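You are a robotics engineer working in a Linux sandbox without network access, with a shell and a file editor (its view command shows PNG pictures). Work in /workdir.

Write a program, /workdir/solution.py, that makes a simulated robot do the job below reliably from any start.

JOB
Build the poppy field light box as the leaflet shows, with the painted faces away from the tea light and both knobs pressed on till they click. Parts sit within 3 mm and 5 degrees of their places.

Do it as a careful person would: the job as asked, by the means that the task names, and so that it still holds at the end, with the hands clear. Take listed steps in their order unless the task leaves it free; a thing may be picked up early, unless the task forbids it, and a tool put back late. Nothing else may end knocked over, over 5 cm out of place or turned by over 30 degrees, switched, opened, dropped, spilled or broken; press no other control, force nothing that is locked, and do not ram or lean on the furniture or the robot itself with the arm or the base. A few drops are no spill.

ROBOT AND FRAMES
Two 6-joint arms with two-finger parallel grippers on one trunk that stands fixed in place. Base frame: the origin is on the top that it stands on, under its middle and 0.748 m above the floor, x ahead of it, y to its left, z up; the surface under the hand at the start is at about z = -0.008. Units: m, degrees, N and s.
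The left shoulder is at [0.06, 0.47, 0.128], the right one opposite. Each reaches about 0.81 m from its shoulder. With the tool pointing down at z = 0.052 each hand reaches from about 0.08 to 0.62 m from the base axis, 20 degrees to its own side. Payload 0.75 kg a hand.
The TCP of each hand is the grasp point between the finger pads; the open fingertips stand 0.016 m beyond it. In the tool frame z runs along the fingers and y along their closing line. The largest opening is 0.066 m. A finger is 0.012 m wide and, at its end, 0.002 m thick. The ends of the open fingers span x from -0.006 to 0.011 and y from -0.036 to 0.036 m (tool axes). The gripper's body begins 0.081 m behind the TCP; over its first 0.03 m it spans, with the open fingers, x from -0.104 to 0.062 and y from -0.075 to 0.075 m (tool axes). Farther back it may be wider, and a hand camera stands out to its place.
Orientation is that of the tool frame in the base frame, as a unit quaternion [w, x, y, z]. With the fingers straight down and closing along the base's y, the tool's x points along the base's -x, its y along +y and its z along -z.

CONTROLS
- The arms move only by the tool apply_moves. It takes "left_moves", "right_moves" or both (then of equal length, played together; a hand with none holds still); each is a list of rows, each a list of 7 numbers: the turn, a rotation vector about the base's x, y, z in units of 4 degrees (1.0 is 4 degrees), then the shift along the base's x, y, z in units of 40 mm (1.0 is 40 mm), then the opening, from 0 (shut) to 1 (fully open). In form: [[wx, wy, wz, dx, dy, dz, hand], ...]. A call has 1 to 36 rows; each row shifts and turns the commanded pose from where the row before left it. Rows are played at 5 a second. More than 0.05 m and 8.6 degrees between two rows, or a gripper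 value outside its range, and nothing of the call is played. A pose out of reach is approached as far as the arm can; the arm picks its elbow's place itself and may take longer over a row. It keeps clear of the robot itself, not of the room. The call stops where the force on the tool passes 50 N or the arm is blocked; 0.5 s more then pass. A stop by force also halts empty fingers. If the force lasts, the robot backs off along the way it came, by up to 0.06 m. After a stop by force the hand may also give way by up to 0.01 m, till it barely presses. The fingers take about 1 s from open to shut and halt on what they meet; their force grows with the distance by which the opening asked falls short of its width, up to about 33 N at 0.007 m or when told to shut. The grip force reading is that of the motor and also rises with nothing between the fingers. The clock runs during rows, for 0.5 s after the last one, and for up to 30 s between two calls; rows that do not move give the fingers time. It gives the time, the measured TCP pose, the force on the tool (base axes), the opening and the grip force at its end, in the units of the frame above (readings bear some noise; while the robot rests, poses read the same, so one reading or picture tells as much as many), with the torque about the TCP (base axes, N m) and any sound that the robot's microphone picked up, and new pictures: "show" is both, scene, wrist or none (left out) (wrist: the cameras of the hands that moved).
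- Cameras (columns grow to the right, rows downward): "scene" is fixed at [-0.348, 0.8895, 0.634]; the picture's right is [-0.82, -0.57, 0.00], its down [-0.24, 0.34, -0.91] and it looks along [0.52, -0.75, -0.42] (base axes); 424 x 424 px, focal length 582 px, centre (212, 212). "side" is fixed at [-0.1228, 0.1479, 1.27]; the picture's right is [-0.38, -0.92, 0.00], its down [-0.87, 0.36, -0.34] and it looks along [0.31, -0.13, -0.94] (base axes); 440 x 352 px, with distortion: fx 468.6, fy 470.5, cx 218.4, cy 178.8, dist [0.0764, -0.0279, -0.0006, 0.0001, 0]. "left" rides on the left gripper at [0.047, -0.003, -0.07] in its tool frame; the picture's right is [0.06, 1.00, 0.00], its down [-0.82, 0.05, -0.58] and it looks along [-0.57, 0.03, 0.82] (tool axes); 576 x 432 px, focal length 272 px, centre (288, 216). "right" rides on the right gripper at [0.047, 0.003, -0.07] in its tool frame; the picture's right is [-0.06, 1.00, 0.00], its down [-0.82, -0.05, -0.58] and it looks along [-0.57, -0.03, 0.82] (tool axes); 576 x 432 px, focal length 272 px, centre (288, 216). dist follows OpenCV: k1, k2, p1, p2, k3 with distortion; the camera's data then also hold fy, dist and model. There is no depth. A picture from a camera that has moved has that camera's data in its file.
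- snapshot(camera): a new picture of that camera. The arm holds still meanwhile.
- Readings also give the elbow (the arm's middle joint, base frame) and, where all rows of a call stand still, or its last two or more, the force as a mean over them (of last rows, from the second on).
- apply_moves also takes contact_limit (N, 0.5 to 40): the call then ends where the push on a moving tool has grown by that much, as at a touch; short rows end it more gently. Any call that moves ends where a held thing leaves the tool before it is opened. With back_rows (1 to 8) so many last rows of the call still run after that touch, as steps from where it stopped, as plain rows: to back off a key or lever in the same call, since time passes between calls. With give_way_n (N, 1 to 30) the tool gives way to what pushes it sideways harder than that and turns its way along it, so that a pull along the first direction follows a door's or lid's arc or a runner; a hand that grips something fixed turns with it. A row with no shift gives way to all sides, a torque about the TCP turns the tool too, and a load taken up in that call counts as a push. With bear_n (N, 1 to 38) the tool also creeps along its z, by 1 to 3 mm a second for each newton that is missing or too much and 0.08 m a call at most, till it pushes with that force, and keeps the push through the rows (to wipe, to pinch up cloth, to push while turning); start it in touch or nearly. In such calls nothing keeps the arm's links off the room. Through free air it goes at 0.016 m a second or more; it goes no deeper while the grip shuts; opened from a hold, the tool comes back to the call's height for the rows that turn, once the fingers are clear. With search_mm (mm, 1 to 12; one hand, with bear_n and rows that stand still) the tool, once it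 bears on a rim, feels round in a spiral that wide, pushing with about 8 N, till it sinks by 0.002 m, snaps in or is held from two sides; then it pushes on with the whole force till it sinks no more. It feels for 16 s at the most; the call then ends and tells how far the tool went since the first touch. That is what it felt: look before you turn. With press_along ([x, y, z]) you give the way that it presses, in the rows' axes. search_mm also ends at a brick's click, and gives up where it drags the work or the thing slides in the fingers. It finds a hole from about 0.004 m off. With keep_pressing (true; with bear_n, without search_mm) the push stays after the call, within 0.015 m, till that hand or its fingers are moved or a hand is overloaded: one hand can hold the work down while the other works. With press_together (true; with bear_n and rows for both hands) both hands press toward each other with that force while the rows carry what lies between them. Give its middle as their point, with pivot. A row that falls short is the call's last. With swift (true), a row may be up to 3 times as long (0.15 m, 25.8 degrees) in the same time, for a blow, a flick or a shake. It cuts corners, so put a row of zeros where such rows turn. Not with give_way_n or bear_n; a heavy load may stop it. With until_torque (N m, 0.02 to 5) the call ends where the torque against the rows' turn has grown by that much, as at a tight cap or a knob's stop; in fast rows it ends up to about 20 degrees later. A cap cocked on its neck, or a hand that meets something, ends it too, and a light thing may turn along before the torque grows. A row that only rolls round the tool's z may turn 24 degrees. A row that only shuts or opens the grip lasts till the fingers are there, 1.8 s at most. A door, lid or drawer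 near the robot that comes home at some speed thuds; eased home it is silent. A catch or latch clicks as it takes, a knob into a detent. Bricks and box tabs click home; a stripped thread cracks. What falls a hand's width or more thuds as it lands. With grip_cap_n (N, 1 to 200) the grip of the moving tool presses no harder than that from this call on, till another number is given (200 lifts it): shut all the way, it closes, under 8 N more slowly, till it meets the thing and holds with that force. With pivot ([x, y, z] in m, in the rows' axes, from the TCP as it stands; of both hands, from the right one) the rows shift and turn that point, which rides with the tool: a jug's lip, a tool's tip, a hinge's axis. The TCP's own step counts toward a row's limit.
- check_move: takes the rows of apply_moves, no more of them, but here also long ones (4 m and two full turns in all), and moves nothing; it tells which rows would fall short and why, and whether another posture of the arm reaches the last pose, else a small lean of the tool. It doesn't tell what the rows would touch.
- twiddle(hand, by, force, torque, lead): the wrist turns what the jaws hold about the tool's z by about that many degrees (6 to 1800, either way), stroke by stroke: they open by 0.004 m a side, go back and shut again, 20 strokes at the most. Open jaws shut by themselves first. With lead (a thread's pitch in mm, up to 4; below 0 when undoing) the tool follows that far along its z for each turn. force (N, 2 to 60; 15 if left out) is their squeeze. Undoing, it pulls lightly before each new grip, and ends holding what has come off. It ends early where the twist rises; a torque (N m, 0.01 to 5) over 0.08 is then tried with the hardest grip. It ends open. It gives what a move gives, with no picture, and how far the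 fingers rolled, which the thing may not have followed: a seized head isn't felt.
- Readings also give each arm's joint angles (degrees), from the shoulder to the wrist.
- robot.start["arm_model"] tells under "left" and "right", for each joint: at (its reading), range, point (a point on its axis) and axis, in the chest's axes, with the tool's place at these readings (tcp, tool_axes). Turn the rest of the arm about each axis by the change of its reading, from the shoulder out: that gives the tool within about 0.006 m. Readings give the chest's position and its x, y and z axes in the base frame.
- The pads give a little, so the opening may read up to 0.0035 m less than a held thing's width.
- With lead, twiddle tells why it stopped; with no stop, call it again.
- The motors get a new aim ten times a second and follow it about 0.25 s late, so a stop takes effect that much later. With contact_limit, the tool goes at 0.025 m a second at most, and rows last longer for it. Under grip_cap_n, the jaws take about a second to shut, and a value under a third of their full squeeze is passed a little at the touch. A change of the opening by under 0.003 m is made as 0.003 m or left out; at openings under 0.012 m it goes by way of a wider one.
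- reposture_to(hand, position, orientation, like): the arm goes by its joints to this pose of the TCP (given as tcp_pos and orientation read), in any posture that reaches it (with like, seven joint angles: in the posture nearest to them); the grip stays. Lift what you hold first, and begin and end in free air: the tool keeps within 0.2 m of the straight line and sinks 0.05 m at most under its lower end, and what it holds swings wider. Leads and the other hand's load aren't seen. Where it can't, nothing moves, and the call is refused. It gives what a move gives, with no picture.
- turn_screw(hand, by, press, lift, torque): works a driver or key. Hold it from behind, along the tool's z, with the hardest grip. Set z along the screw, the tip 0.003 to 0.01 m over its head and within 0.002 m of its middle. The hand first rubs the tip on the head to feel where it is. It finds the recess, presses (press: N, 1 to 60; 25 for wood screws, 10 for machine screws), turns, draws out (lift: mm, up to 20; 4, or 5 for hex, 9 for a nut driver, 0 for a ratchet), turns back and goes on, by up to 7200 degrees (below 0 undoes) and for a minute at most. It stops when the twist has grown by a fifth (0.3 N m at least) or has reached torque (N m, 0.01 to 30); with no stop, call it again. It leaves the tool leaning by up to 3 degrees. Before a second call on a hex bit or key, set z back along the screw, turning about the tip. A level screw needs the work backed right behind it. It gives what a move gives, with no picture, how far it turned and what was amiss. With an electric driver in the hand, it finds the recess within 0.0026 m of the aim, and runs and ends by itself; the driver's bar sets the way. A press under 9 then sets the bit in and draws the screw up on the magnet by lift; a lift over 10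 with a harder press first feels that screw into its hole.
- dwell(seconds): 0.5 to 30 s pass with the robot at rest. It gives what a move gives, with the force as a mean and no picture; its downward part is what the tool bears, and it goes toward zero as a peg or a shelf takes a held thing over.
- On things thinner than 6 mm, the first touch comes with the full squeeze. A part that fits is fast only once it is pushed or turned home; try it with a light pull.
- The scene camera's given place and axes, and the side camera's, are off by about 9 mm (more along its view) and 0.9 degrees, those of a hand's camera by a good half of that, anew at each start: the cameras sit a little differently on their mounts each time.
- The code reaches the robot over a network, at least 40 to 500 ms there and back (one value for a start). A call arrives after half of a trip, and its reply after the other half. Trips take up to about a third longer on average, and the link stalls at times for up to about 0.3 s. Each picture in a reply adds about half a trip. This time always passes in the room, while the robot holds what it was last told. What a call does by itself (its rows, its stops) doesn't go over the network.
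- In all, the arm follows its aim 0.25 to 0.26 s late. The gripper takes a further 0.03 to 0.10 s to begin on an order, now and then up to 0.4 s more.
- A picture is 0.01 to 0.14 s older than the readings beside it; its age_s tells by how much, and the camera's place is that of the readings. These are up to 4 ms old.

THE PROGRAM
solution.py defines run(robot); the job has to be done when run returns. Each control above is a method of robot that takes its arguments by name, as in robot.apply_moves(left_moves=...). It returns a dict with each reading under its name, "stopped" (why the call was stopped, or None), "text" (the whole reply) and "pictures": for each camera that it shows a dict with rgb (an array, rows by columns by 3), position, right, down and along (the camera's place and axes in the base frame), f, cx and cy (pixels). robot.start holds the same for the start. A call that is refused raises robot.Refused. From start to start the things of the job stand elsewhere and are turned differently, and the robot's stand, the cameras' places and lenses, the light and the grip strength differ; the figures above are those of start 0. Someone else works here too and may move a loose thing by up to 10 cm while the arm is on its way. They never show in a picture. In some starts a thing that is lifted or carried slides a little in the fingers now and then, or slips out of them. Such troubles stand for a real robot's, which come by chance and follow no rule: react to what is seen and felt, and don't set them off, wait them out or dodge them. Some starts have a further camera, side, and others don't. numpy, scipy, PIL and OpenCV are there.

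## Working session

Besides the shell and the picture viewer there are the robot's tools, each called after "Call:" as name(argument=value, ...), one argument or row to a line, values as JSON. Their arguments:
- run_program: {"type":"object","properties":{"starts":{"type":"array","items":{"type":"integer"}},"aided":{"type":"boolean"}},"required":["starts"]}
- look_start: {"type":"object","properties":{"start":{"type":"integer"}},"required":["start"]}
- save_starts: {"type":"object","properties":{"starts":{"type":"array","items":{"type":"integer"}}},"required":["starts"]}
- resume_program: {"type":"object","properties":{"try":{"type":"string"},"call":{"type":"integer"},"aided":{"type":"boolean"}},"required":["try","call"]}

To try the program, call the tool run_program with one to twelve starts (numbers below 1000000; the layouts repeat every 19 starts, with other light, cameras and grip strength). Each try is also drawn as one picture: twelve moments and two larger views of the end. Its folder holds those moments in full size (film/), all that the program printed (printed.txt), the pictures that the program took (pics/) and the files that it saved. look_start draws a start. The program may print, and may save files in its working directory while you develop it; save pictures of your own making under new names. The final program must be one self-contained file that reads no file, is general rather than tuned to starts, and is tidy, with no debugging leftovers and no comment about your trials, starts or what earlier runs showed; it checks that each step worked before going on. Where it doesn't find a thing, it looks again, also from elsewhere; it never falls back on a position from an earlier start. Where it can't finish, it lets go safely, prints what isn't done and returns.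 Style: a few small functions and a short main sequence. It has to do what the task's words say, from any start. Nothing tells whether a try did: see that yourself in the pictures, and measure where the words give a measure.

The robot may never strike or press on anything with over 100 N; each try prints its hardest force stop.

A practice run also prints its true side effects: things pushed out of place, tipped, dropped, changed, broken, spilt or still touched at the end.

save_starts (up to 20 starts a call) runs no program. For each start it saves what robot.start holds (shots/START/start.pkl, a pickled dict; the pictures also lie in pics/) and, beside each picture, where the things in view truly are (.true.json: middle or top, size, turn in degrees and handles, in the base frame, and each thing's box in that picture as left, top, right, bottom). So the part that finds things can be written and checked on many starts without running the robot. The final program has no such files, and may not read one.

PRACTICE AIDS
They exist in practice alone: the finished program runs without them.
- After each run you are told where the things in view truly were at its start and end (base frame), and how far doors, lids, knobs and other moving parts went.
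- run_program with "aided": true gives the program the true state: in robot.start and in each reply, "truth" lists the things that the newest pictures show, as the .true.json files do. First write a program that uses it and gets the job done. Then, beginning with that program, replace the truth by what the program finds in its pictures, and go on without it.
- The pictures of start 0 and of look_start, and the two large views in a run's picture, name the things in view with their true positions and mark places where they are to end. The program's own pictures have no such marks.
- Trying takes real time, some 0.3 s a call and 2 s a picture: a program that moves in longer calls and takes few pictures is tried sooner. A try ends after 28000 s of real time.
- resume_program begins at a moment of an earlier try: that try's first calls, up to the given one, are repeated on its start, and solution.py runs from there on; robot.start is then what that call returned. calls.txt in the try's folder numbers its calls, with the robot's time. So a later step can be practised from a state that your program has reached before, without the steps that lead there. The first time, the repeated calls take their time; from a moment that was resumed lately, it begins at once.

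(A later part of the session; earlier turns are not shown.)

```bash
cd /workdir; ls; ls dev src runs; wc -l src/*
```

```text
dev
pics
runs
shots
solution.py
src
start0
dev:
Vbase.pkl
Vknob.pkl
Vtray.pkl
__pycache__
an1.py
an10.py
an11.py
an2.py
an3.py
an4.py
an5.py
an6.py
an7.py
an8.py
an9.py
ba.py
ba_base.py
ba_base2.py
ba_knob.py
ba_parts.py
ba_rack.py
build.sh
cfg.json
crop.py
dbg.py
ev.py
joints.py
kin.py
lib0.py
m.png
m1.png
m2.png
m2.py
mont.py
o1.txt
o2.txt
prog.py
sim.py
sol_wrap.py
stiff.py
survey.py
survey.txt
t1.py
t2.py
views_007_start0.pkl
views_007_start5.pkl
views_008_start0.pkl
views_008_start4.pkl
views_008_start7.pkl
wrap.py

runs:
002_start1
003_start0
004_start0
005_start0
006_start2
006_start5
006_start7
007_start0
007_start5
007_start7
008_start0
008_start4
008_start5
008_start7
009_start2
009_start7
010_start7
011_start7

src:
a_geom.py
b_scene.py
c_arm.py
d_vision.py
e_motion.py
f_survey.py
g_job.py
z_main.py
  213 src/a_geom.py
   80 src/b_scene.py
  172 src/c_arm.py
  218 src/d_vision.py
  143 src/e_motion.py
  148 src/f_survey.py
  261 src/g_job.py
   17 src/z_main.py
 1252 total
```

```bash
cd /workdir; cat src/a_geom.py src/b_scene.py
```

```text
"""Builds the poppy field light box with two arms and their hand cameras.

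Every part is found by fitting its edges in the hand cameras' pictures. One Kalman filter holds the poses of all
things and the arms' calibration. While one hand fits a part, the other hand's camera watches it.
Lengths are in mm, angles in degrees, poses are 4 x 4 matrices and twists are (rotation in radians, shift).
"""
import itertools

import cv2
import numpy as np
from numpy.linalg import inv, norm
from scipy.optimize import linear_sum_assignment
from scipy.spatial import ConvexHull
from scipy.spatial.distance import cdist
from scipy.spatial.transform import Rotation

RNG = np.random.default_rng(0)
X, Y, Z = 0, 1, 2


class Trouble(Exception):
    """A step did not work."""


# ---------------------------------------------------------------- poses

def shift(x=0.0, y=0.0, z=0.0):
    pose = np.eye(4)
    pose[:3, 3] = x, y, z
    return pose


def turn(axis, degrees):
    angle = np.radians(degrees)
    pose = np.tile(np.eye(4), np.shape(angle) + (1, 1))
    i, j = (axis + 1) % 3, (axis + 2) % 3
    pose[..., i, i] = pose[..., j, j] = np.cos(angle)
    pose[..., j, i], pose[..., i, j] = np.sin(angle), -np.sin(angle)
    return pose


def carry(pose, points):
    return points @ pose[..., :3, :3].swapaxes(-1, -2) + pose[..., None, :3, 3]


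def pose_of(twist):
    pose = np.tile(np.eye(4), twist.shape[:-1] + (1, 1))
    pose[..., :3, :3], pose[..., :3, 3] = Rotation.from_rotvec(twist[..., :3]).as_matrix(), twist[..., 3:]
    return pose


def twist_of(pose):
    return np.concatenate([Rotation.from_matrix(pose[..., :3, :3]).as_rotvec(), pose[..., :3, 3]], -1)


def adjoint(pose):
    rotation = pose[:3, :3]
    return np.block([[rotation, np.zeros((3, 3))], [np.cross(pose[:3, 3], rotation.T).T, rotation]])


def spread(degrees, mm, about=np.eye(4)):
    """Covariance of a pose that is uncertain by these turns and shifts in the frame `about`."""
    root = adjoint(about) * np.r_[np.radians(degrees) * np.ones(3), np.array(mm) * np.ones(3)]
    return root @ root.T


def unit(vectors):
    return vectors / (norm(vectors, axis=-1, keepdims=True) + 1e-9)


def heading(pose):
    return np.degrees(np.arctan2(pose[1, 0], pose[0, 0]))


DOWN = turn(Y, 180)


# ---------------------------------------------------------------- shapes

def solid(corners):
    """The ten planes (some repeated) that bound a convex solid."""
    return np.resize(np.unique(ConvexHull(corners).equations.round(5), axis=0), (10, 4))


def block(xs, ys, zs):
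    return solid(list(itertools.product(xs, ys, zs)))


def circle(x, y, z, radius, count):
    angle = (np.arange(count) + 0.5) * 2 * np.pi / count
    return np.stack([x + radius * np.cos(angle), y + radius * np.sin(angle), z + 0 * angle], 1)


def post(x, y, zs, radius):
    return solid(np.vstack([circle(x, y, z, radius, 8) for z in zs]))


def line(start, end, step=6):
    """Rows of (point, direction) along an edge."""
    run = np.subtract(end, start)
    count = max(2, round(norm(run) / step))
    return np.c_[start + np.outer((np.arange(count) + 0.5) / count, run), np.tile(unit(run), (count, 1))]


def loop(corners, step=6):
    return np.vstack([line(a, b, step) for a, b in zip(corners, np.roll(corners, 1, 0))])


def frame(xs, ys, z, step=6):
    return loop([(xs[0], ys[0], z), (xs[1], ys[0], z), (xs[1], ys[1], z), (xs[0], ys[1], z)], step)


def box(xs, ys, zs, step=6):
    uprights = [line((x, y, zs[0]), (x, y, zs[1]), step) for x in xs for y in ys]
    return np.vstack([frame(xs, ys, z, step) for z in zs] + uprights)


def ring(x, y, z, radius):
    points = circle(x, y, z, radius, int(np.clip(2 * radius, 10, 30)))
    return np.c_[points, unit(np.cross((0, 0, 1), points - (x, y, z)))]


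def lathe(x, y, profile):
    return np.vstack([circle(x, y, z, radius, 36) for radius, z in profile])


def grid(xs, ys, zs, step=18):
    axes = [np.linspace(a, b, int(np.ceil((b - a) / step)) + 1) for a, b in (xs, ys, zs)]
    return np.array(list(itertools.product(*axes)))


class Shape:
    """Sharp edges, round pieces (seen by their outline), solids that hide and block, points on the skin."""

    def __init__(self, edges, solids, rounds=(), skin=None, colour='wood', core=None):
        self.edges, self.solids, self.rounds = np.vstack(edges), np.array(solids), rounds
        self.skin, self.colour = skin, colour
        self.middle = (self.edges[:, :3].min(0) + self.edges[:, :3].max(0)) / 2
        self.core = core if core is not None else self.middle + 0.6 * (self.edges[::8, :3] - self.middle)

    def outline(self, eye):
        """Edge samples as seen from the eye, hidden ones included."""
        rows = [self.edges]
        for points in self.rounds:
            ray = unit(points.mean(0) - eye)
            across = unit(np.cross(ray, (0.01, 0.02, 1)))
            flat = (points - eye) @ np.stack([across, np.cross(ray, across)], 1) / ((points - eye) @ ray)[:, None]
            rim = points[cv2.convexHull(np.float32(flat * 1000), returnPoints=False)[:, 0]]
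            rim = np.vstack([rim, rim[:1]])
            runs = np.diff(rim, axis=0)
            seen = norm(np.cross(runs, ray), axis=1)
            marks = np.r_[0, np.cumsum(seen)]
            at = np.arange(0.5, marks[-1], np.clip(marks[-1] / 36, 2, 6))
            piece = np.searchsorted(marks, at) - 1
            share = (at - marks[piece]) / seen[piece]
            rows.append(np.c_[rim[piece] + share[:, None] * runs[piece], unit(runs[piece])])
        return np.vstack(rows)


ROD_X, ROD_Y, ROD_TOP, DECK, WALL_TOP, ROOF_TOP, FLOOR = 80, -25, 126, 20, 108.5, 115.5, 6


def base_shape():
    profile = [(-79, 0), (79, 0), (79, 15), (29, 15), (29, DECK), (-79, DECK)]
    edges = [loop([(x, y, z) for y, z in profile]) for x in (-92, 92)]
    edges += [line((-92, y, z), (92, y, z)) for y, z in profile if (y, z) != (29, 15)]
    edges += [frame((-70.8, 70.8), (y - 3.4, y + 3.4), DECK, 12) for y in ROD_Y + 20 * np.arange(-2, 3)]
    edges.append(ring(0, 54, 15, 19.7))
    solids, rounds = [block((-92, 92), (-79, 29), (0, DECK)), block((-92, 92), (0, 79), (0, 15))], []
    for x, (dy, top) in itertools.product((-ROD_X, ROD_X), ((0, ROD_TOP), (-34, DECK + 10), (34, DECK + 10))):
        rounds.append(lathe(x, ROD_Y + dy, [(2.95, DECK), (2.95, top - 1), (1.9, top)]))
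        solids.append(post(x, ROD_Y + dy, (DECK, top - 0.5), 3))
    return Shape(edges, solids, rounds)


def board_shape(x, y, edges=(), solids=(), colour='wood'):
    edges = [box((-x, x), (-y, y), (0, 9.5), 9), frame((4 - x, x - 4), (4 - y, y - 4), 9.5, 9), *edges]
    rims = [block((s * x, s * (x - 4)), (-y, y), (0, 9.5)) for s in (1, -1)]
    rims += [block((-x, x), (s * y, s * (y - 4)), (0, 9.5)) for s in (1, -1)]
    return Shape(edges, [block((-x, x), (-y, y), (0, FLOOR)), *rims, *solids], colour=colour)


def slab_shape(x, y, height, holes=(), colour='wood', edges=(), solids=()):
    size = (-x, x), (-y, y), (0, height)
    edges = [box(*size), *[ring(*hole, height, 3.7) for hole in holes], *edges]
    return Shape(edges, [block(*size), *solids], skin=grid(*size), colour=colour)


def leaflet_shape():
    lean = turn(X, -28)
    edges = [loop(carry(lean, np.array([(-210, 0, 0), (210, 0, 0), (210, 0, 297), (-210, 0, 297)])), 10)]
    sheet = carry(lean, grid((-210, 210), (0, 0), (0, 297), 500))
    return Shape(edges, [solid(np.vstack([sheet, [(-210, 190, 0), (210, 190, 0)]]))], colour='white')


BASE, LEAFLET = base_shape(), leaflet_shape()
TRAY = board_shape(115, 130, colour=None)
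SLOTS = 36 * np.arange(-2, 3)
RACK = board_shape(90, 100, [frame((-78, 78), (-88, 88), 17.7, 9)], [block((-78, 78), (-88, 88), (0, 17.7))], None)
FULL_RACK = Shape([RACK.edges, *[box((-70, 70), (y - 2, y + 2), (FLOOR, FLOOR + 100)) for y in SLOTS]],
                  [*RACK.solids, *[block((-70, 70), (y - 2, y + 2), (FLOOR, FLOOR + 100)) for y in SLOTS]], colour=None)
PANEL = slab_shape(70, 2, 100, colour=None)
WALL = slab_shape(52, 7, WALL_TOP - DECK, [(-34, 0), (0, 0), (34, 0)])
ROOF = slab_shape(92, 54, 7, [(-ROD_X, 0), (ROD_X, 0)], edges=[frame((-33, 33), (-8, 8), 7)],
                  solids=[block((-33, 33), (-8, 8), (7, 24))])
ROOF.rounds = [np.vstack([grid((-33, 33), (-8, 8), (7, 23), 99), grid((-31, 31), (-6, 6), (25, 25), 99)])]
LIGHT = Shape([ring(0, 0, 18.5, 18.6)], [post(0, 0, (0, 18), 19.5), post(0, 0, (18, 33), 4)],
              [lathe(0, 0, [(18.9, 0.3), (18.9, 18)]), lathe(0, 0, [(3, 19), (4.6, 24), (4, 28), (0.4, 37)])],
              lathe(0, 0, [(19, 0), (19, 18)])[::4], 'white', circle(0, 0, 18.5, 13, 12))
KNOB = Shape([np.empty((0, 6)), ring(0, 0, 12.5, 9)], [post(0, 0, (0, 13), 8), post(0, 0, (12.7, 23), 9.6)],
             [lathe(0, 0, [(7.9, 0), (7.9, 14)]), lathe(0, 0, [(9, 12.5), (10, 16.5), (9, 22), (5, 24.4), (1, 25)])],
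             lathe(0, 0, [(8, 0), (10, 17), (5, 25)])[::6], 'brown',
             np.vstack([circle(0, 0, z, 3.5, 4) for z in (4, 9, 15, 20)]))


# ---------------------------------------------------------------- what is known of the room

class Body:
    """A frame that hangs on a parent frame. Its error is six numbers of the scene's filter."""

    def __init__(self, scene, name, shape=None, parent=None, local=np.eye(4), covariance=None):
        self.scene, self.name, self.shape, self.known = scene, name, shape, shape is None
        self.slot = slice(6 * len(scene.bodies), 6 * len(scene.bodies) + 6)
        scene.bodies.append(self)
        scene.covariance = np.pad(scene.covariance, (0, 6))
        self.hang(parent, local, np.zeros((6, 6)) if covariance is None else covariance)

    def hang(self, parent, local, covariance):
        self.parent, self.local = parent, local
        self.scene.covariance[self.slot] = self.scene.covariance[:, self.slot] = 0
        self.scene.covariance[self.slot, self.slot] = covariance

    def loosen(self, covariance):
        self.scene.covariance[self.slot, self.slot] += covariance

    def correct(self, error):
        self.local = self.local @ pose_of(error)

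    def pose(self):
        return self.parent.pose() @ self.local if self.parent else self.local

    def pose_in(self, other):
        return inv(other.pose()) @ self.pose()

    def jacobian(self):
        """From the filter's errors to this frame's twist in the room."""
        rows = self.parent.jacobian() if self.parent else np.zeros((6, len(self.scene.covariance)))
        rows[:, self.slot] += adjoint(self.pose())
        return rows

    def colour(self):
        """The colour that tells it from its surroundings, while it lies on the table."""
        return self.shape.colour if self.parent is self.scene.table else None


class Scene:
    def __init__(self):
        self.bodies, self.arms, self.covariance, self.unseen = [], [], np.zeros((0, 0)), []
        self.table = Body(self, 'table', None, None, shift(z=-6), spread(0, (0, 0, 5)))

    def things(self):
        return [body for body in self.bodies if body.shape and body.known]

    def solids(self, without=()):
        planes = [body.shape.solids @ inv(body.pose()) for body in self.things() if body not in without]
        return np.concatenate([np.empty((0, 10, 4)), *planes])

    def correct(self, error):
        for body in self.bodies:
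            body.correct(error[body.slot])

    def save(self):
        return [(body.parent, body.local, body.known) for body in self.bodies], self.covariance.copy()

    def restore(self, saved):
        for body, state in zip(self.bodies, saved[0]):
            body.parent, body.local, body.known = state
        self.covariance = saved[1].copy()


def hidden(points, eye, solids, skin=0.4):
    """Whether the ray from the eye to each point passes through a solid."""
    start = solids @ np.r_[eye, 1] + skin
    rate = solids[..., :3] @ (points - eye).T + 1e-9
    cut = -start[..., None] / rate
    enter, leave = np.where(rate < 0, cut, 0).max(1), np.where(rate > 0, cut, 1).min(1)
    return (np.maximum(enter, 0) < np.minimum(leave, 1)).any(0)


def distance(points, solids):
    """From each point to the nearest solid (a lower bound near its corners)."""
    gaps = points.reshape(-1, 3) @ solids[..., :3].reshape(-1, 3).T + solids[..., 3].ravel()
    return gaps.reshape(*points.shape[:-1], -1, 10).max(-1).min(-1)
```

```bash
cd /workdir; cat src/c_arm.py src/d_vision.py
```

```text
# ---------------------------------------------------------------- arms

JOINT_AXES = Z, Y, Y, Z, Y, Z
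LINKS = [np.eye(4), shift(60, 0, 300), shift(z=300), np.eye(4), shift(z=199.7), np.eye(4)]
LOWEST = np.array([-60, -20, 27, -110, 15, -168])
HIGHEST = np.array([130, 66, 150, 110, 120, 168])
TIP = 16
WOBBLE = spread(0.08, 0.3)
HAND_BALLS = np.array([(0, y, -96, 22) for y in range(-60, 61, 30)]
                      + [(47, 0, -75, 16), (28, 0, -82, 12), (-45, 0, -130, 25), (-75, 0, -125, 35)]
                      + [(0, 0, z, 36) for z in (-130, -165, -205)])
HAND_SOLIDS = np.array([block((-22, 22), (-76, 76), (-112, -80)), block((-105, 30), (-28, 28), (-230, -100))])


def finger_size(z):
    """Half the width and the thickness of a finger at a place along the tool."""
    return 6 + 0.37 * (TIP - z), 2 + 0.32 * (TIP - z)


def hand_balls(opening):
    balls = [(x * (half - thick / 2), y * (opening + thick) / 2, z, thick / 2)
             for z in (TIP - 1, 9, 1, -10, -25, -48) for half, thick in [finger_size(z)]
             for x in (-1, 0, 1) for y in (-1, 1)]
    return np.vstack([balls, HAND_BALLS + (0, 0, 0, 5)])


def finger_solid(side):
    return solid([(x * (half + 1.5), side * y, z) for z in (TIP + 1, -62) for half, thick in [finger_size(z)]
                  for x in (-1, 1) for y in (0, thick + 1.5)])


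FINGERS = {side: finger_solid(side) for side in (1, -1)}


class Arm(Body):
    """An arm's flange. Its six errors in the filter are the offsets of the joint readings, held in `local`."""

    def __init__(self, scene, robot, side):
        super().__init__(scene, side, None, None, np.zeros(6), np.diag(np.square([2, 2, 2, 2, 2, 2])))
        self.robot, self.side, self.sign = robot, side, 1 if side == 'left' else -1
        self.senses = np.array([-self.sign, 1, 1, -self.sign, 1, -self.sign])
        self.root = shift(60, 470 * self.sign, 128)
        self.tool = Body(scene, side + ' tool', None, self, np.eye(4), WOBBLE)
        self.read(robot.start)
        picture = robot.start['pictures'][side]
        mount = np.eye(4)
        mount[:3, :3] = Rotation.from_matrix(np.array([picture[k] for k in ('right', 'down', 'along')]).T).as_matrix()
        mount[:3, 3] = np.array(picture['position']) * 1000
        self.camera = Body(scene, side + ' camera', None, self.tool, inv(self.links(self.q)[-1]) @ mount,
                           spread(0.5, 3.5))
        self.aim, self.grip, self.looked_from, self.load, self.claims = self.q, self.opening, self.q, None, []
        self.sag, self.play = np.zeros(6), np.array([0.2, 0.85, 0.45, 0.25, 0.3, 0.28])
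        scene.arms.append(self)

    def links(self, angles):
        """The pose of each joint, the last being the tool's."""
        pose, poses = self.root, []
        for j, axis in enumerate(JOINT_AXES):
            poses.append(pose @ turn(axis, self.senses[j] * angles[..., j]))
            pose = poses[-1] @ LINKS[j]
        return poses

    def screws(self, angles):
        """The twist in the room for one degree of each joint."""
        poses = self.links(angles)
        axes = np.array([pose[:3, axis] * sense for pose, axis, sense in zip(poses, JOINT_AXES, self.senses)])
        return np.radians(np.c_[axes, np.cross([pose[:3, 3] for pose in poses], axes)].T)

    def correct(self, error):
        self.local = self.local + error

    def pose(self):
        return self.links(self.q + self.local)[-1]

    def jacobian(self):
        rows = np.zeros((6, len(self.scene.covariance)))
        rows[:, self.slot] = self.screws(self.q + self.local)
        return rows

    def tool_at(self, q):
        return self.links(q + self.local)[-1] @ self.tool.local

    def solve(self, tool):
        """The joint readings that bring the tool to these poses; NaN where it is out of reach."""
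        flange = inv(self.root) @ tool @ inv(self.tool.local)
        x, y, z = np.moveaxis((flange @ inv(LINKS[4]))[..., :3, 3], -1, 0)
        upper, fore, crank = np.hypot(60, 300), 300, np.arctan2(60, 300)
        far = np.sqrt(x * x + y * y + z * z)
        with np.errstate(invalid='ignore'):
            elbow = np.arccos((far ** 2 - upper ** 2 - fore ** 2) / (2 * upper * fore)) + crank
            raised = np.arccos((far ** 2 + upper ** 2 - fore ** 2) / (2 * upper * far)) + crank
        angles = list(np.degrees([np.arctan2(y, x), np.arctan2(np.hypot(x, y), z) - raised, elbow]))
        wrist = turn(Y, -angles[1] - angles[2]) @ turn(Z, -angles[0]) @ flange
        angles += list(np.degrees([np.arctan2(wrist[..., 1, 2], wrist[..., 0, 2]),
                                   np.arccos(np.clip(wrist[..., 2, 2], -1, 1)),
                                   np.arctan2(wrist[..., 2, 1], -wrist[..., 2, 0])]))
        return np.stack(angles, -1) * self.senses - self.local

    def read(self, reply):
        """Merges the readings of the joints and of the tool's pose."""
        joints = np.delete(reply[self.side + '_joint angles'], 2)
        pose = shift(*np.multiply(reply[self.side + '_tcp_pos'], 1000))
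        pose[:3, :3] = Rotation.from_quat(np.roll(reply[self.side + '_orientation'], -1)).as_matrix()
        tool, noise = self.links(joints)[-1], np.repeat([np.radians(0.035), 0.13], 3)
        rows = np.vstack([adjoint(inv(tool)) @ self.screws(joints) / noise[:, None], np.eye(6) / 0.03])
        self.q = joints + np.linalg.lstsq(rows, np.r_[twist_of(inv(tool) @ pose) / noise, np.zeros(6)], rcond=None)[0]
        self.opening = reply[self.side + '_gripper_width'] * 1000

    def solids(self):
        fingers = [FINGERS[side] @ shift(y=-side * self.opening / 2) for side in (1, -1)]
        return np.concatenate([fingers, HAND_SOLIDS]) @ inv(self.tool.pose())

    def other(self):
        return self.scene.arms[self is self.scene.arms[0]]

    def balls(self, q, opening, laden=True):
        """Centres and radii of balls that fill the hand, its load and the arm."""
        poses = self.links(q + self.local)
        balls = hand_balls(opening)
        if self.load and laden:
            balls = np.vstack([balls, np.pad(carry(self.load.local, self.load.shape.skin), ((0, 0), (0, 1)))])
        fore = carry(poses[2], np.outer([0, 50, 100, 150, 200, 250], (0, 0, 1)))
        upper = carry(poses[1], np.outer([120, 180, 240, 300], (0, 0, 1)))
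        centres = np.concatenate([carry(poses[-1] @ self.tool.local, balls[:, :3]), fore, upper], -2)
        return centres, np.r_[balls[:, 3], [36] * 10]

    def send(self, aims, grip, **options):
        """Commands a row of joint aims. Returns the last reply."""
        poses = self.links(np.array([self.aim, *aims]))[-1]
        turns = Rotation.from_matrix(poses[1:, :3, :3] @ poses[:-1, :3, :3].swapaxes(1, 2)).as_rotvec(degrees=True)
        rows = []
        for row in np.c_[turns / 4, np.diff(poses[:, :3, 3], axis=0) / 40]:
            parts = int(max(norm(row[:3]) / 2, norm(row[3:]) / 1.2)) + 1
            rows += [[*(row / parts).tolist(), float(grip / 66)]] * parts
        self.aim, self.grip = aims[-1], grip
        for first in range(0, len(rows), 36):
            reply = self.robot.apply_moves(**{self.side + '_moves': rows[first:first + 36]}, **options)
            self.read(reply)
            if reply['stopped'] or 'commanded pose is now the measured' in reply['text']:
                self.aim = self.q
                raise Trouble(f'the {self.side} arm stopped: {reply["stopped"]}')
        return reply

    def follow(self, path, grip=None, free=True):
        """Moves the joint readings along a path. Each joint's aim leads by the play that friction leaves it."""
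        start, last, aim, aims = self.q, self.q, self.aim, []
        way, turned_at = np.zeros(6), self.q
        for q in path:
            moves = abs(q - last) > 0.03
            turned_at = np.where(moves & (np.sign(q - last) != way), last, turned_at)
            way, last = np.where(moves, np.sign(q - last), way), np.where(moves, q, last)
            aim = np.where(moves, q + self.sag + way * self.play, aim)
            aims.append(aim)
        reply = self.send(aims + [aim] * (1 + (len(path) > 6)), self.grip if grip is None else grip)
        if free:
            short, near = last - self.q, abs(last - start).max() < 4
            self.sag = self.sag + abs(way) * short * (0.45 if near else 0.9)
            self.play = np.clip(self.play + way * short * 0.35 * near, 0.05, 1.6)
        return reply

    def anchor(self, q):
        """Goes to a posture by an absolute command, so that the commanded pose is known from here on."""
        pose = self.links(q)[-1]
        self.read(self.robot.reposture_to(
            hand=self.side, position=(pose[:3, 3] / 1000).tolist(), like=np.insert(q, 2, 0).tolist(),
            orientation=np.roll(Rotation.from_matrix(pose[:3, :3]).as_quat(), 1).tolist()))
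        self.aim = q

    def squeeze(self, grip, **options):
        return self.send([self.aim] * 3, grip, **options)


# ---------------------------------------------------------------- vision

class View:
    """A picture of a hand camera, with maps of its edges and colours."""

    def __init__(self, arm, picture):
        self.arm, self.camera, self.focal, self.q = arm, arm.camera, picture['f'], arm.q
        self.centre = np.array([picture['cx'], picture['cy']]) - 0.5
        self.rgb = np.float32(picture['rgb'])
        self.size = np.array(self.rgb.shape[1::-1])
        self.cache = {}

    def pixels(self, points):
        return points[..., :2] / np.maximum(points[..., 2:], 1) * self.focal + self.centre

    def edge_maps(self, blur):
        """For eight directions, how strongly an edge across that direction stands out."""
        if blur not in self.cache:
            soft = cv2.GaussianBlur(np.sqrt(self.rgb + 8) * 20, (0, 0), 0.8)
            gx, gy = cv2.Sobel(soft, -1, 1, 0) / 8, cv2.Sobel(soft, -1, 0, 1) / 8
            xx, xy, yy = (gx * gx).sum(2), (gx * gy).sum(2), (gy * gy).sum(2)
            maps = []
            for angle in np.arange(8) * np.pi / 8:
                c, s = np.float32([np.cos(angle), np.sin(angle)])
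                power = xx * c * c + 2 * xy * c * s + yy * s * s
                edge = power / (power + 30) * (power / (xx + yy + 0.01)) ** 5
                maps.append(cv2.GaussianBlur(cv2.dilate(edge, np.ones((int(blur) * 2 - 1,) * 2)), (0, 0), blur * 0.7))
            self.cache[blur] = np.array(maps) - 0.7 * cv2.blur(np.mean(maps, 0), (25, 25))
        return self.cache[blur]

    def colour_map(self, colour):
        if colour not in self.cache:
            r, g, b = cv2.split(cv2.GaussianBlur(self.rgb, (0, 0), 1) + 5)
            warm, red = (r - b) / (r + b), (r - g) / (r + g)
            test = {'wood': np.minimum((warm - 0.1) / 0.08, (r - 55) / 25),
                    'brown': np.minimum(np.minimum((red - 0.02) / 0.04, (warm + 0.02) / 0.05), (135 - g) / 35),
                    'white': np.minimum((0.17 - abs(warm)) / 0.06, (g - 85) / 50)}[colour]
            self.cache[colour] = np.clip(test, 0, 1)
        return self.cache[colour]

    def lookup(self, maps, pixels, *layer):
        x, y = np.moveaxis(np.clip(pixels + 0.5, 0, self.size - 1).astype(int), -1, 0)
        return maps[(*layer, y, x)] * ((pixels > 0) & (pixels < self.size - 1)).all(-1)

    def inside(self, points):
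        pixels = self.pixels(points)
        return (points[:, 2] > 25) & (pixels > 5).all(1) & (pixels < self.size - 6).all(1)

    def sees(self, points, without=()):
        camera = self.camera.pose()
        seen = self.inside(carry(inv(camera), points))
        seen[seen] = ~hidden(points[seen], camera[:3, 3], screens(self.arm.scene, without))
        return seen

    def edges_of(self, body):
        rows = body.shape.outline(self.camera.pose_in(body)[:3, 3])
        return rows[self.sees(carry(body.pose(), rows[:, :3]))]

    def core_of(self, body):
        return body.shape.core[self.sees(carry(body.pose(), body.shape.core), [body])]

    def slopes(self, seen, rows):
        """Pixels and normals of edge samples, and their shift along the normal for each twist of the body."""
        points = carry(seen, rows[:, :3])
        pixels = self.pixels(points)
        normals = unit(self.pixels(points + 0.1 * rows[:, 3:] @ seen[:3, :3].T) - pixels)[:, ::-1] * (-1, 1)
        pull = np.c_[normals, -(normals * points[:, :2]).sum(1) / points[:, 2]] * self.focal / points[:, 2:]
        pull = pull @ seen[:3, :3]
        return pixels, normals, np.c_[np.cross(rows[:, :3], pull), pull]

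    def twists(self, body):
        """From the filter's errors to the body's twist against this camera, in the body's frame."""
        return adjoint(inv(body.pose())) @ (body.jacobian() - self.camera.jacobian())

    def nearest_edges(self, pixels, normals, reach):
        """How far along each normal the picture has an edge, and how strong it is."""
        steps = np.arange(-reach - 1, reach + 1.01, 0.25)
        along = normals[:, ::-1] * (-1, 1)
        places = pixels[:, None, None] + steps[:, None, None] * normals[:, None, None]
        places = np.float32(places + np.array([-1.5, -0.5, 0.5, 1.5])[:, None] * along[:, None, None])
        strips = cv2.remap(self.rgb, places.reshape(len(pixels), -1, 2), None, cv2.INTER_CUBIC,
                           borderMode=cv2.BORDER_REPLICATE).reshape(len(pixels), len(steps), 4, 3)
        profile, slant = strips.mean(2), (strips[:, :, 2:] - strips[:, :, :2]).mean(2) / 2
        rise = norm(profile[:, 5:] - profile[:, :-5], axis=2) / 1.25
        steps, level = (steps[5:] + steps[:-5]) / 2, np.sqrt(profile[:, 2:-3].mean(2).clip(0) / 100 + 0.15)
        before, peak, after = rise[:, :-2], rise[:, 1:-1], rise[:, 2:]
        sharp = (peak > after) & (peak >= before) & (peak > 2 * norm(slant[:, 3:-4], axis=2))
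        strength = sharp * peak / level[:, 1:-1]
        best = (np.minimum(strength, 25) * np.exp(-(steps[1:-1] / reach) ** 2 * 1.5)).argmax(1)
        a, b, c, strength = (v[np.arange(len(best)), best] for v in (before, peak, after, strength))
        return steps[best + 1] + 0.125 * np.clip((a - c) / (a - 2 * b + c - 1e-6), -1, 1), strength


def screens(scene, without=()):
    return np.concatenate([scene.solids(without), *(arm.solids() for arm in scene.arms)])


def snap(arm):
    """Takes a picture. What the filter has learnt of the arms' local error fades as they move."""
    scene = arm.scene
    for each in scene.arms:
        keep, slot = np.exp(-norm(each.q - each.looked_from) / 60), each.tool.slot
        scene.covariance[slot] *= keep
        scene.covariance[:, slot] *= keep
        each.tool.loosen((1 - keep ** 2) * WOBBLE)
        each.tool.local, each.looked_from = pose_of(keep * twist_of(each.tool.local)), each.q
    return View(arm, arm.robot.snapshot(camera=arm.side)['pictures'][arm.side])


def information(view, bodies):
    """How much a picture from the camera's present place would tell about the bodies."""
    rows = [view.slopes(body.pose_in(view.camera), view.edges_of(body))[2] @ view.twists(body) for body in bodies]
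    rows = np.vstack([slopes / max(1, len(slopes) / 100) ** 0.25 for slopes in rows])
    return np.linalg.slogdet(np.eye(rows.shape[1]) + rows.T @ rows @ view.arm.scene.covariance)[1]


def rough_fits(body, views, count=1, tries=6000):
    """Samples the filter's uncertainty and climbs on the edge maps. Returns (score, correction), best first."""
    covariance, parts = body.scene.covariance, []
    for view in views:
        rows = view.edges_of(body)
        if len(rows) > 5:
            rows, seen = rows[::len(rows) // 130 + 1], body.pose_in(view.camera)
            parts.append((view, seen, rows[:, :3], *view.slopes(seen, rows)[1:], view.twists(body), view.core_of(body)))
    if not parts:
        return []
    values, vectors = np.linalg.eigh(covariance)
    root = vectors * np.sqrt(values.clip(0))
    moves = np.vstack([slopes @ twists @ root for *_, slopes, twists, _ in parts])
    pixels, axes = np.linalg.svd(moves / np.sqrt(len(moves)), full_matrices=False)[1:]
    axes, pixels = root @ axes[pixels > 0.15].T, pixels[pixels > 0.15]
    loose = body.parent is body.scene.table and body.shape.skin is not None
    taken = body.scene.solids([body, body.scene.tray]) if loose else []

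    def score(samples, blur):
        total = -0.006 * (samples ** 2).sum(1)
        for view, seen, points, normals, _, twists, core in parts:
            poses = seen @ pose_of(samples @ (twists @ axes).T)
            layer = np.round(np.arctan2(normals[:, 1], normals[:, 0]) * 8 / np.pi).astype(int) % 8
            value = view.lookup(view.edge_maps(blur), view.pixels(carry(poses, points)), layer).mean(1)
            if body.colour() and len(core):
                value += 0.3 * (view.lookup(view.colour_map(body.colour()), view.pixels(carry(poses, core))).mean(1) - 1)
            if len(taken):
                value -= distance(carry(view.camera.pose() @ poses, body.shape.middle[None]), taken)[:, 0] < 3
            total += value * len(points) / len(moves)
        return total

    samples = 1.2 * RNG.standard_normal((int(np.clip(10 * np.prod(np.maximum(1, pixels / 1.2)), 60, tries)), len(pixels)))
    samples[0] = 0
    values = np.concatenate([score(chunk, 3) for chunk in np.array_split(samples, len(samples) // 2000 + 1)])
    for keep, step, blur in (60, 4, 3), (40, 2.5, 3), (30, 2, 2), (20, 1.5, 2), (12, 1, 1), (8, 0.7, 1), (6, 0.4, 1):
        samples = samples[np.argsort(-values)[:keep]]
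        jitter = RNG.standard_normal((len(samples), 14, len(pixels))) * np.minimum(0.6, 0.7 * step / pixels)
        jitter[:, 0] = 0
        trials = samples[:, None] + jitter
        values = score(np.concatenate(trials), blur).reshape(len(samples), -1)
        samples, values = trials[np.arange(len(samples)), values.argmax(1)], values.max(1)
    best = []
    for i in np.argsort(-values):
        if all(norm((samples[i] - samples[j]) * pixels) > 1.5 for j in best):
            best.append(i)
    return [(values[i], axes @ samples[i]) for i in best[:count]]


def fine_fit(body, views, error):
    """An iterated filter update from a rough correction. Returns how well the body then matches, 0 to 1."""
    scene = body.scene
    scene.correct(error)
    prior, one = scene.covariance, np.eye(len(error))
    for reach in (3, 2, 2, 1.5):
        slopes, gaps, weights = [], [], []
        for view in views:
            rows = view.edges_of(body)
            if len(rows):
                pixels, normals, slope = view.slopes(body.pose_in(view.camera), rows)
                gap, strength = view.nearest_edges(pixels, normals, reach)
                slopes.append(slope @ view.twists(body))
                gaps.append(gap)
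                weights.append(np.clip((strength - 3) / 12, 0, 1) / (0.3 + (0.35 * norm(slope[:, 3:], axis=1)) ** 2))
        if sum(map(len, gaps)) < 8:
            return 0
        slopes, gaps, weights, before = np.vstack(slopes), np.concatenate(gaps), np.concatenate(weights), error
        for _ in range(4):
            misses = gaps - slopes @ (error - before)
            weighted = slopes.T * weights / (1 + (misses / (0.3 * reach)) ** 2) / max(1, len(gaps) / 100) ** 0.5
            gain = prior @ inv(one + weighted @ slopes @ prior)
            error = gain @ weighted @ (gaps + slopes @ before)
        scene.correct(error - before)
    scene.covariance = (gain + gain.T) / 2
    match = np.mean((weights > 0) / (1 + (misses / 0.9) ** 4))
    if body.colour():
        hits = [view.lookup(view.colour_map(body.colour()), view.pixels(carry(body.pose_in(view.camera), view.core_of(body))))
                for view in views]
        match *= min(1, (np.sum(np.concatenate(hits)) + 1) / (0.6 * sum(map(len, hits)) + 1))
    return match


def locate(body, views, guesses=None, need=0.5, tries=6000):
    """Fits a body where it is expected, or else around each guess (parent, pose, covariance). True if it is there."""
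    scene = body.scene
    saved, fits = scene.save(), []
    for guess in guesses or [None]:
        body.known = True
        if guess:
            body.hang(*guess)
        fits += [(value, error, scene.save()) for value, error in rough_fits(body, views, 2, tries)]
    best, body.match = saved, 0
    fits.sort(key=lambda fit: -fit[0])
    for value, error, state in fits[:4]:
        if value > fits[0][0] - 0.08:
            scene.restore(state)
            match = fine_fit(body, views, error)
            if match > body.match:
                best, body.match = scene.save(), match
    scene.restore(best if body.match > need else saved)
    return body.match > need
```

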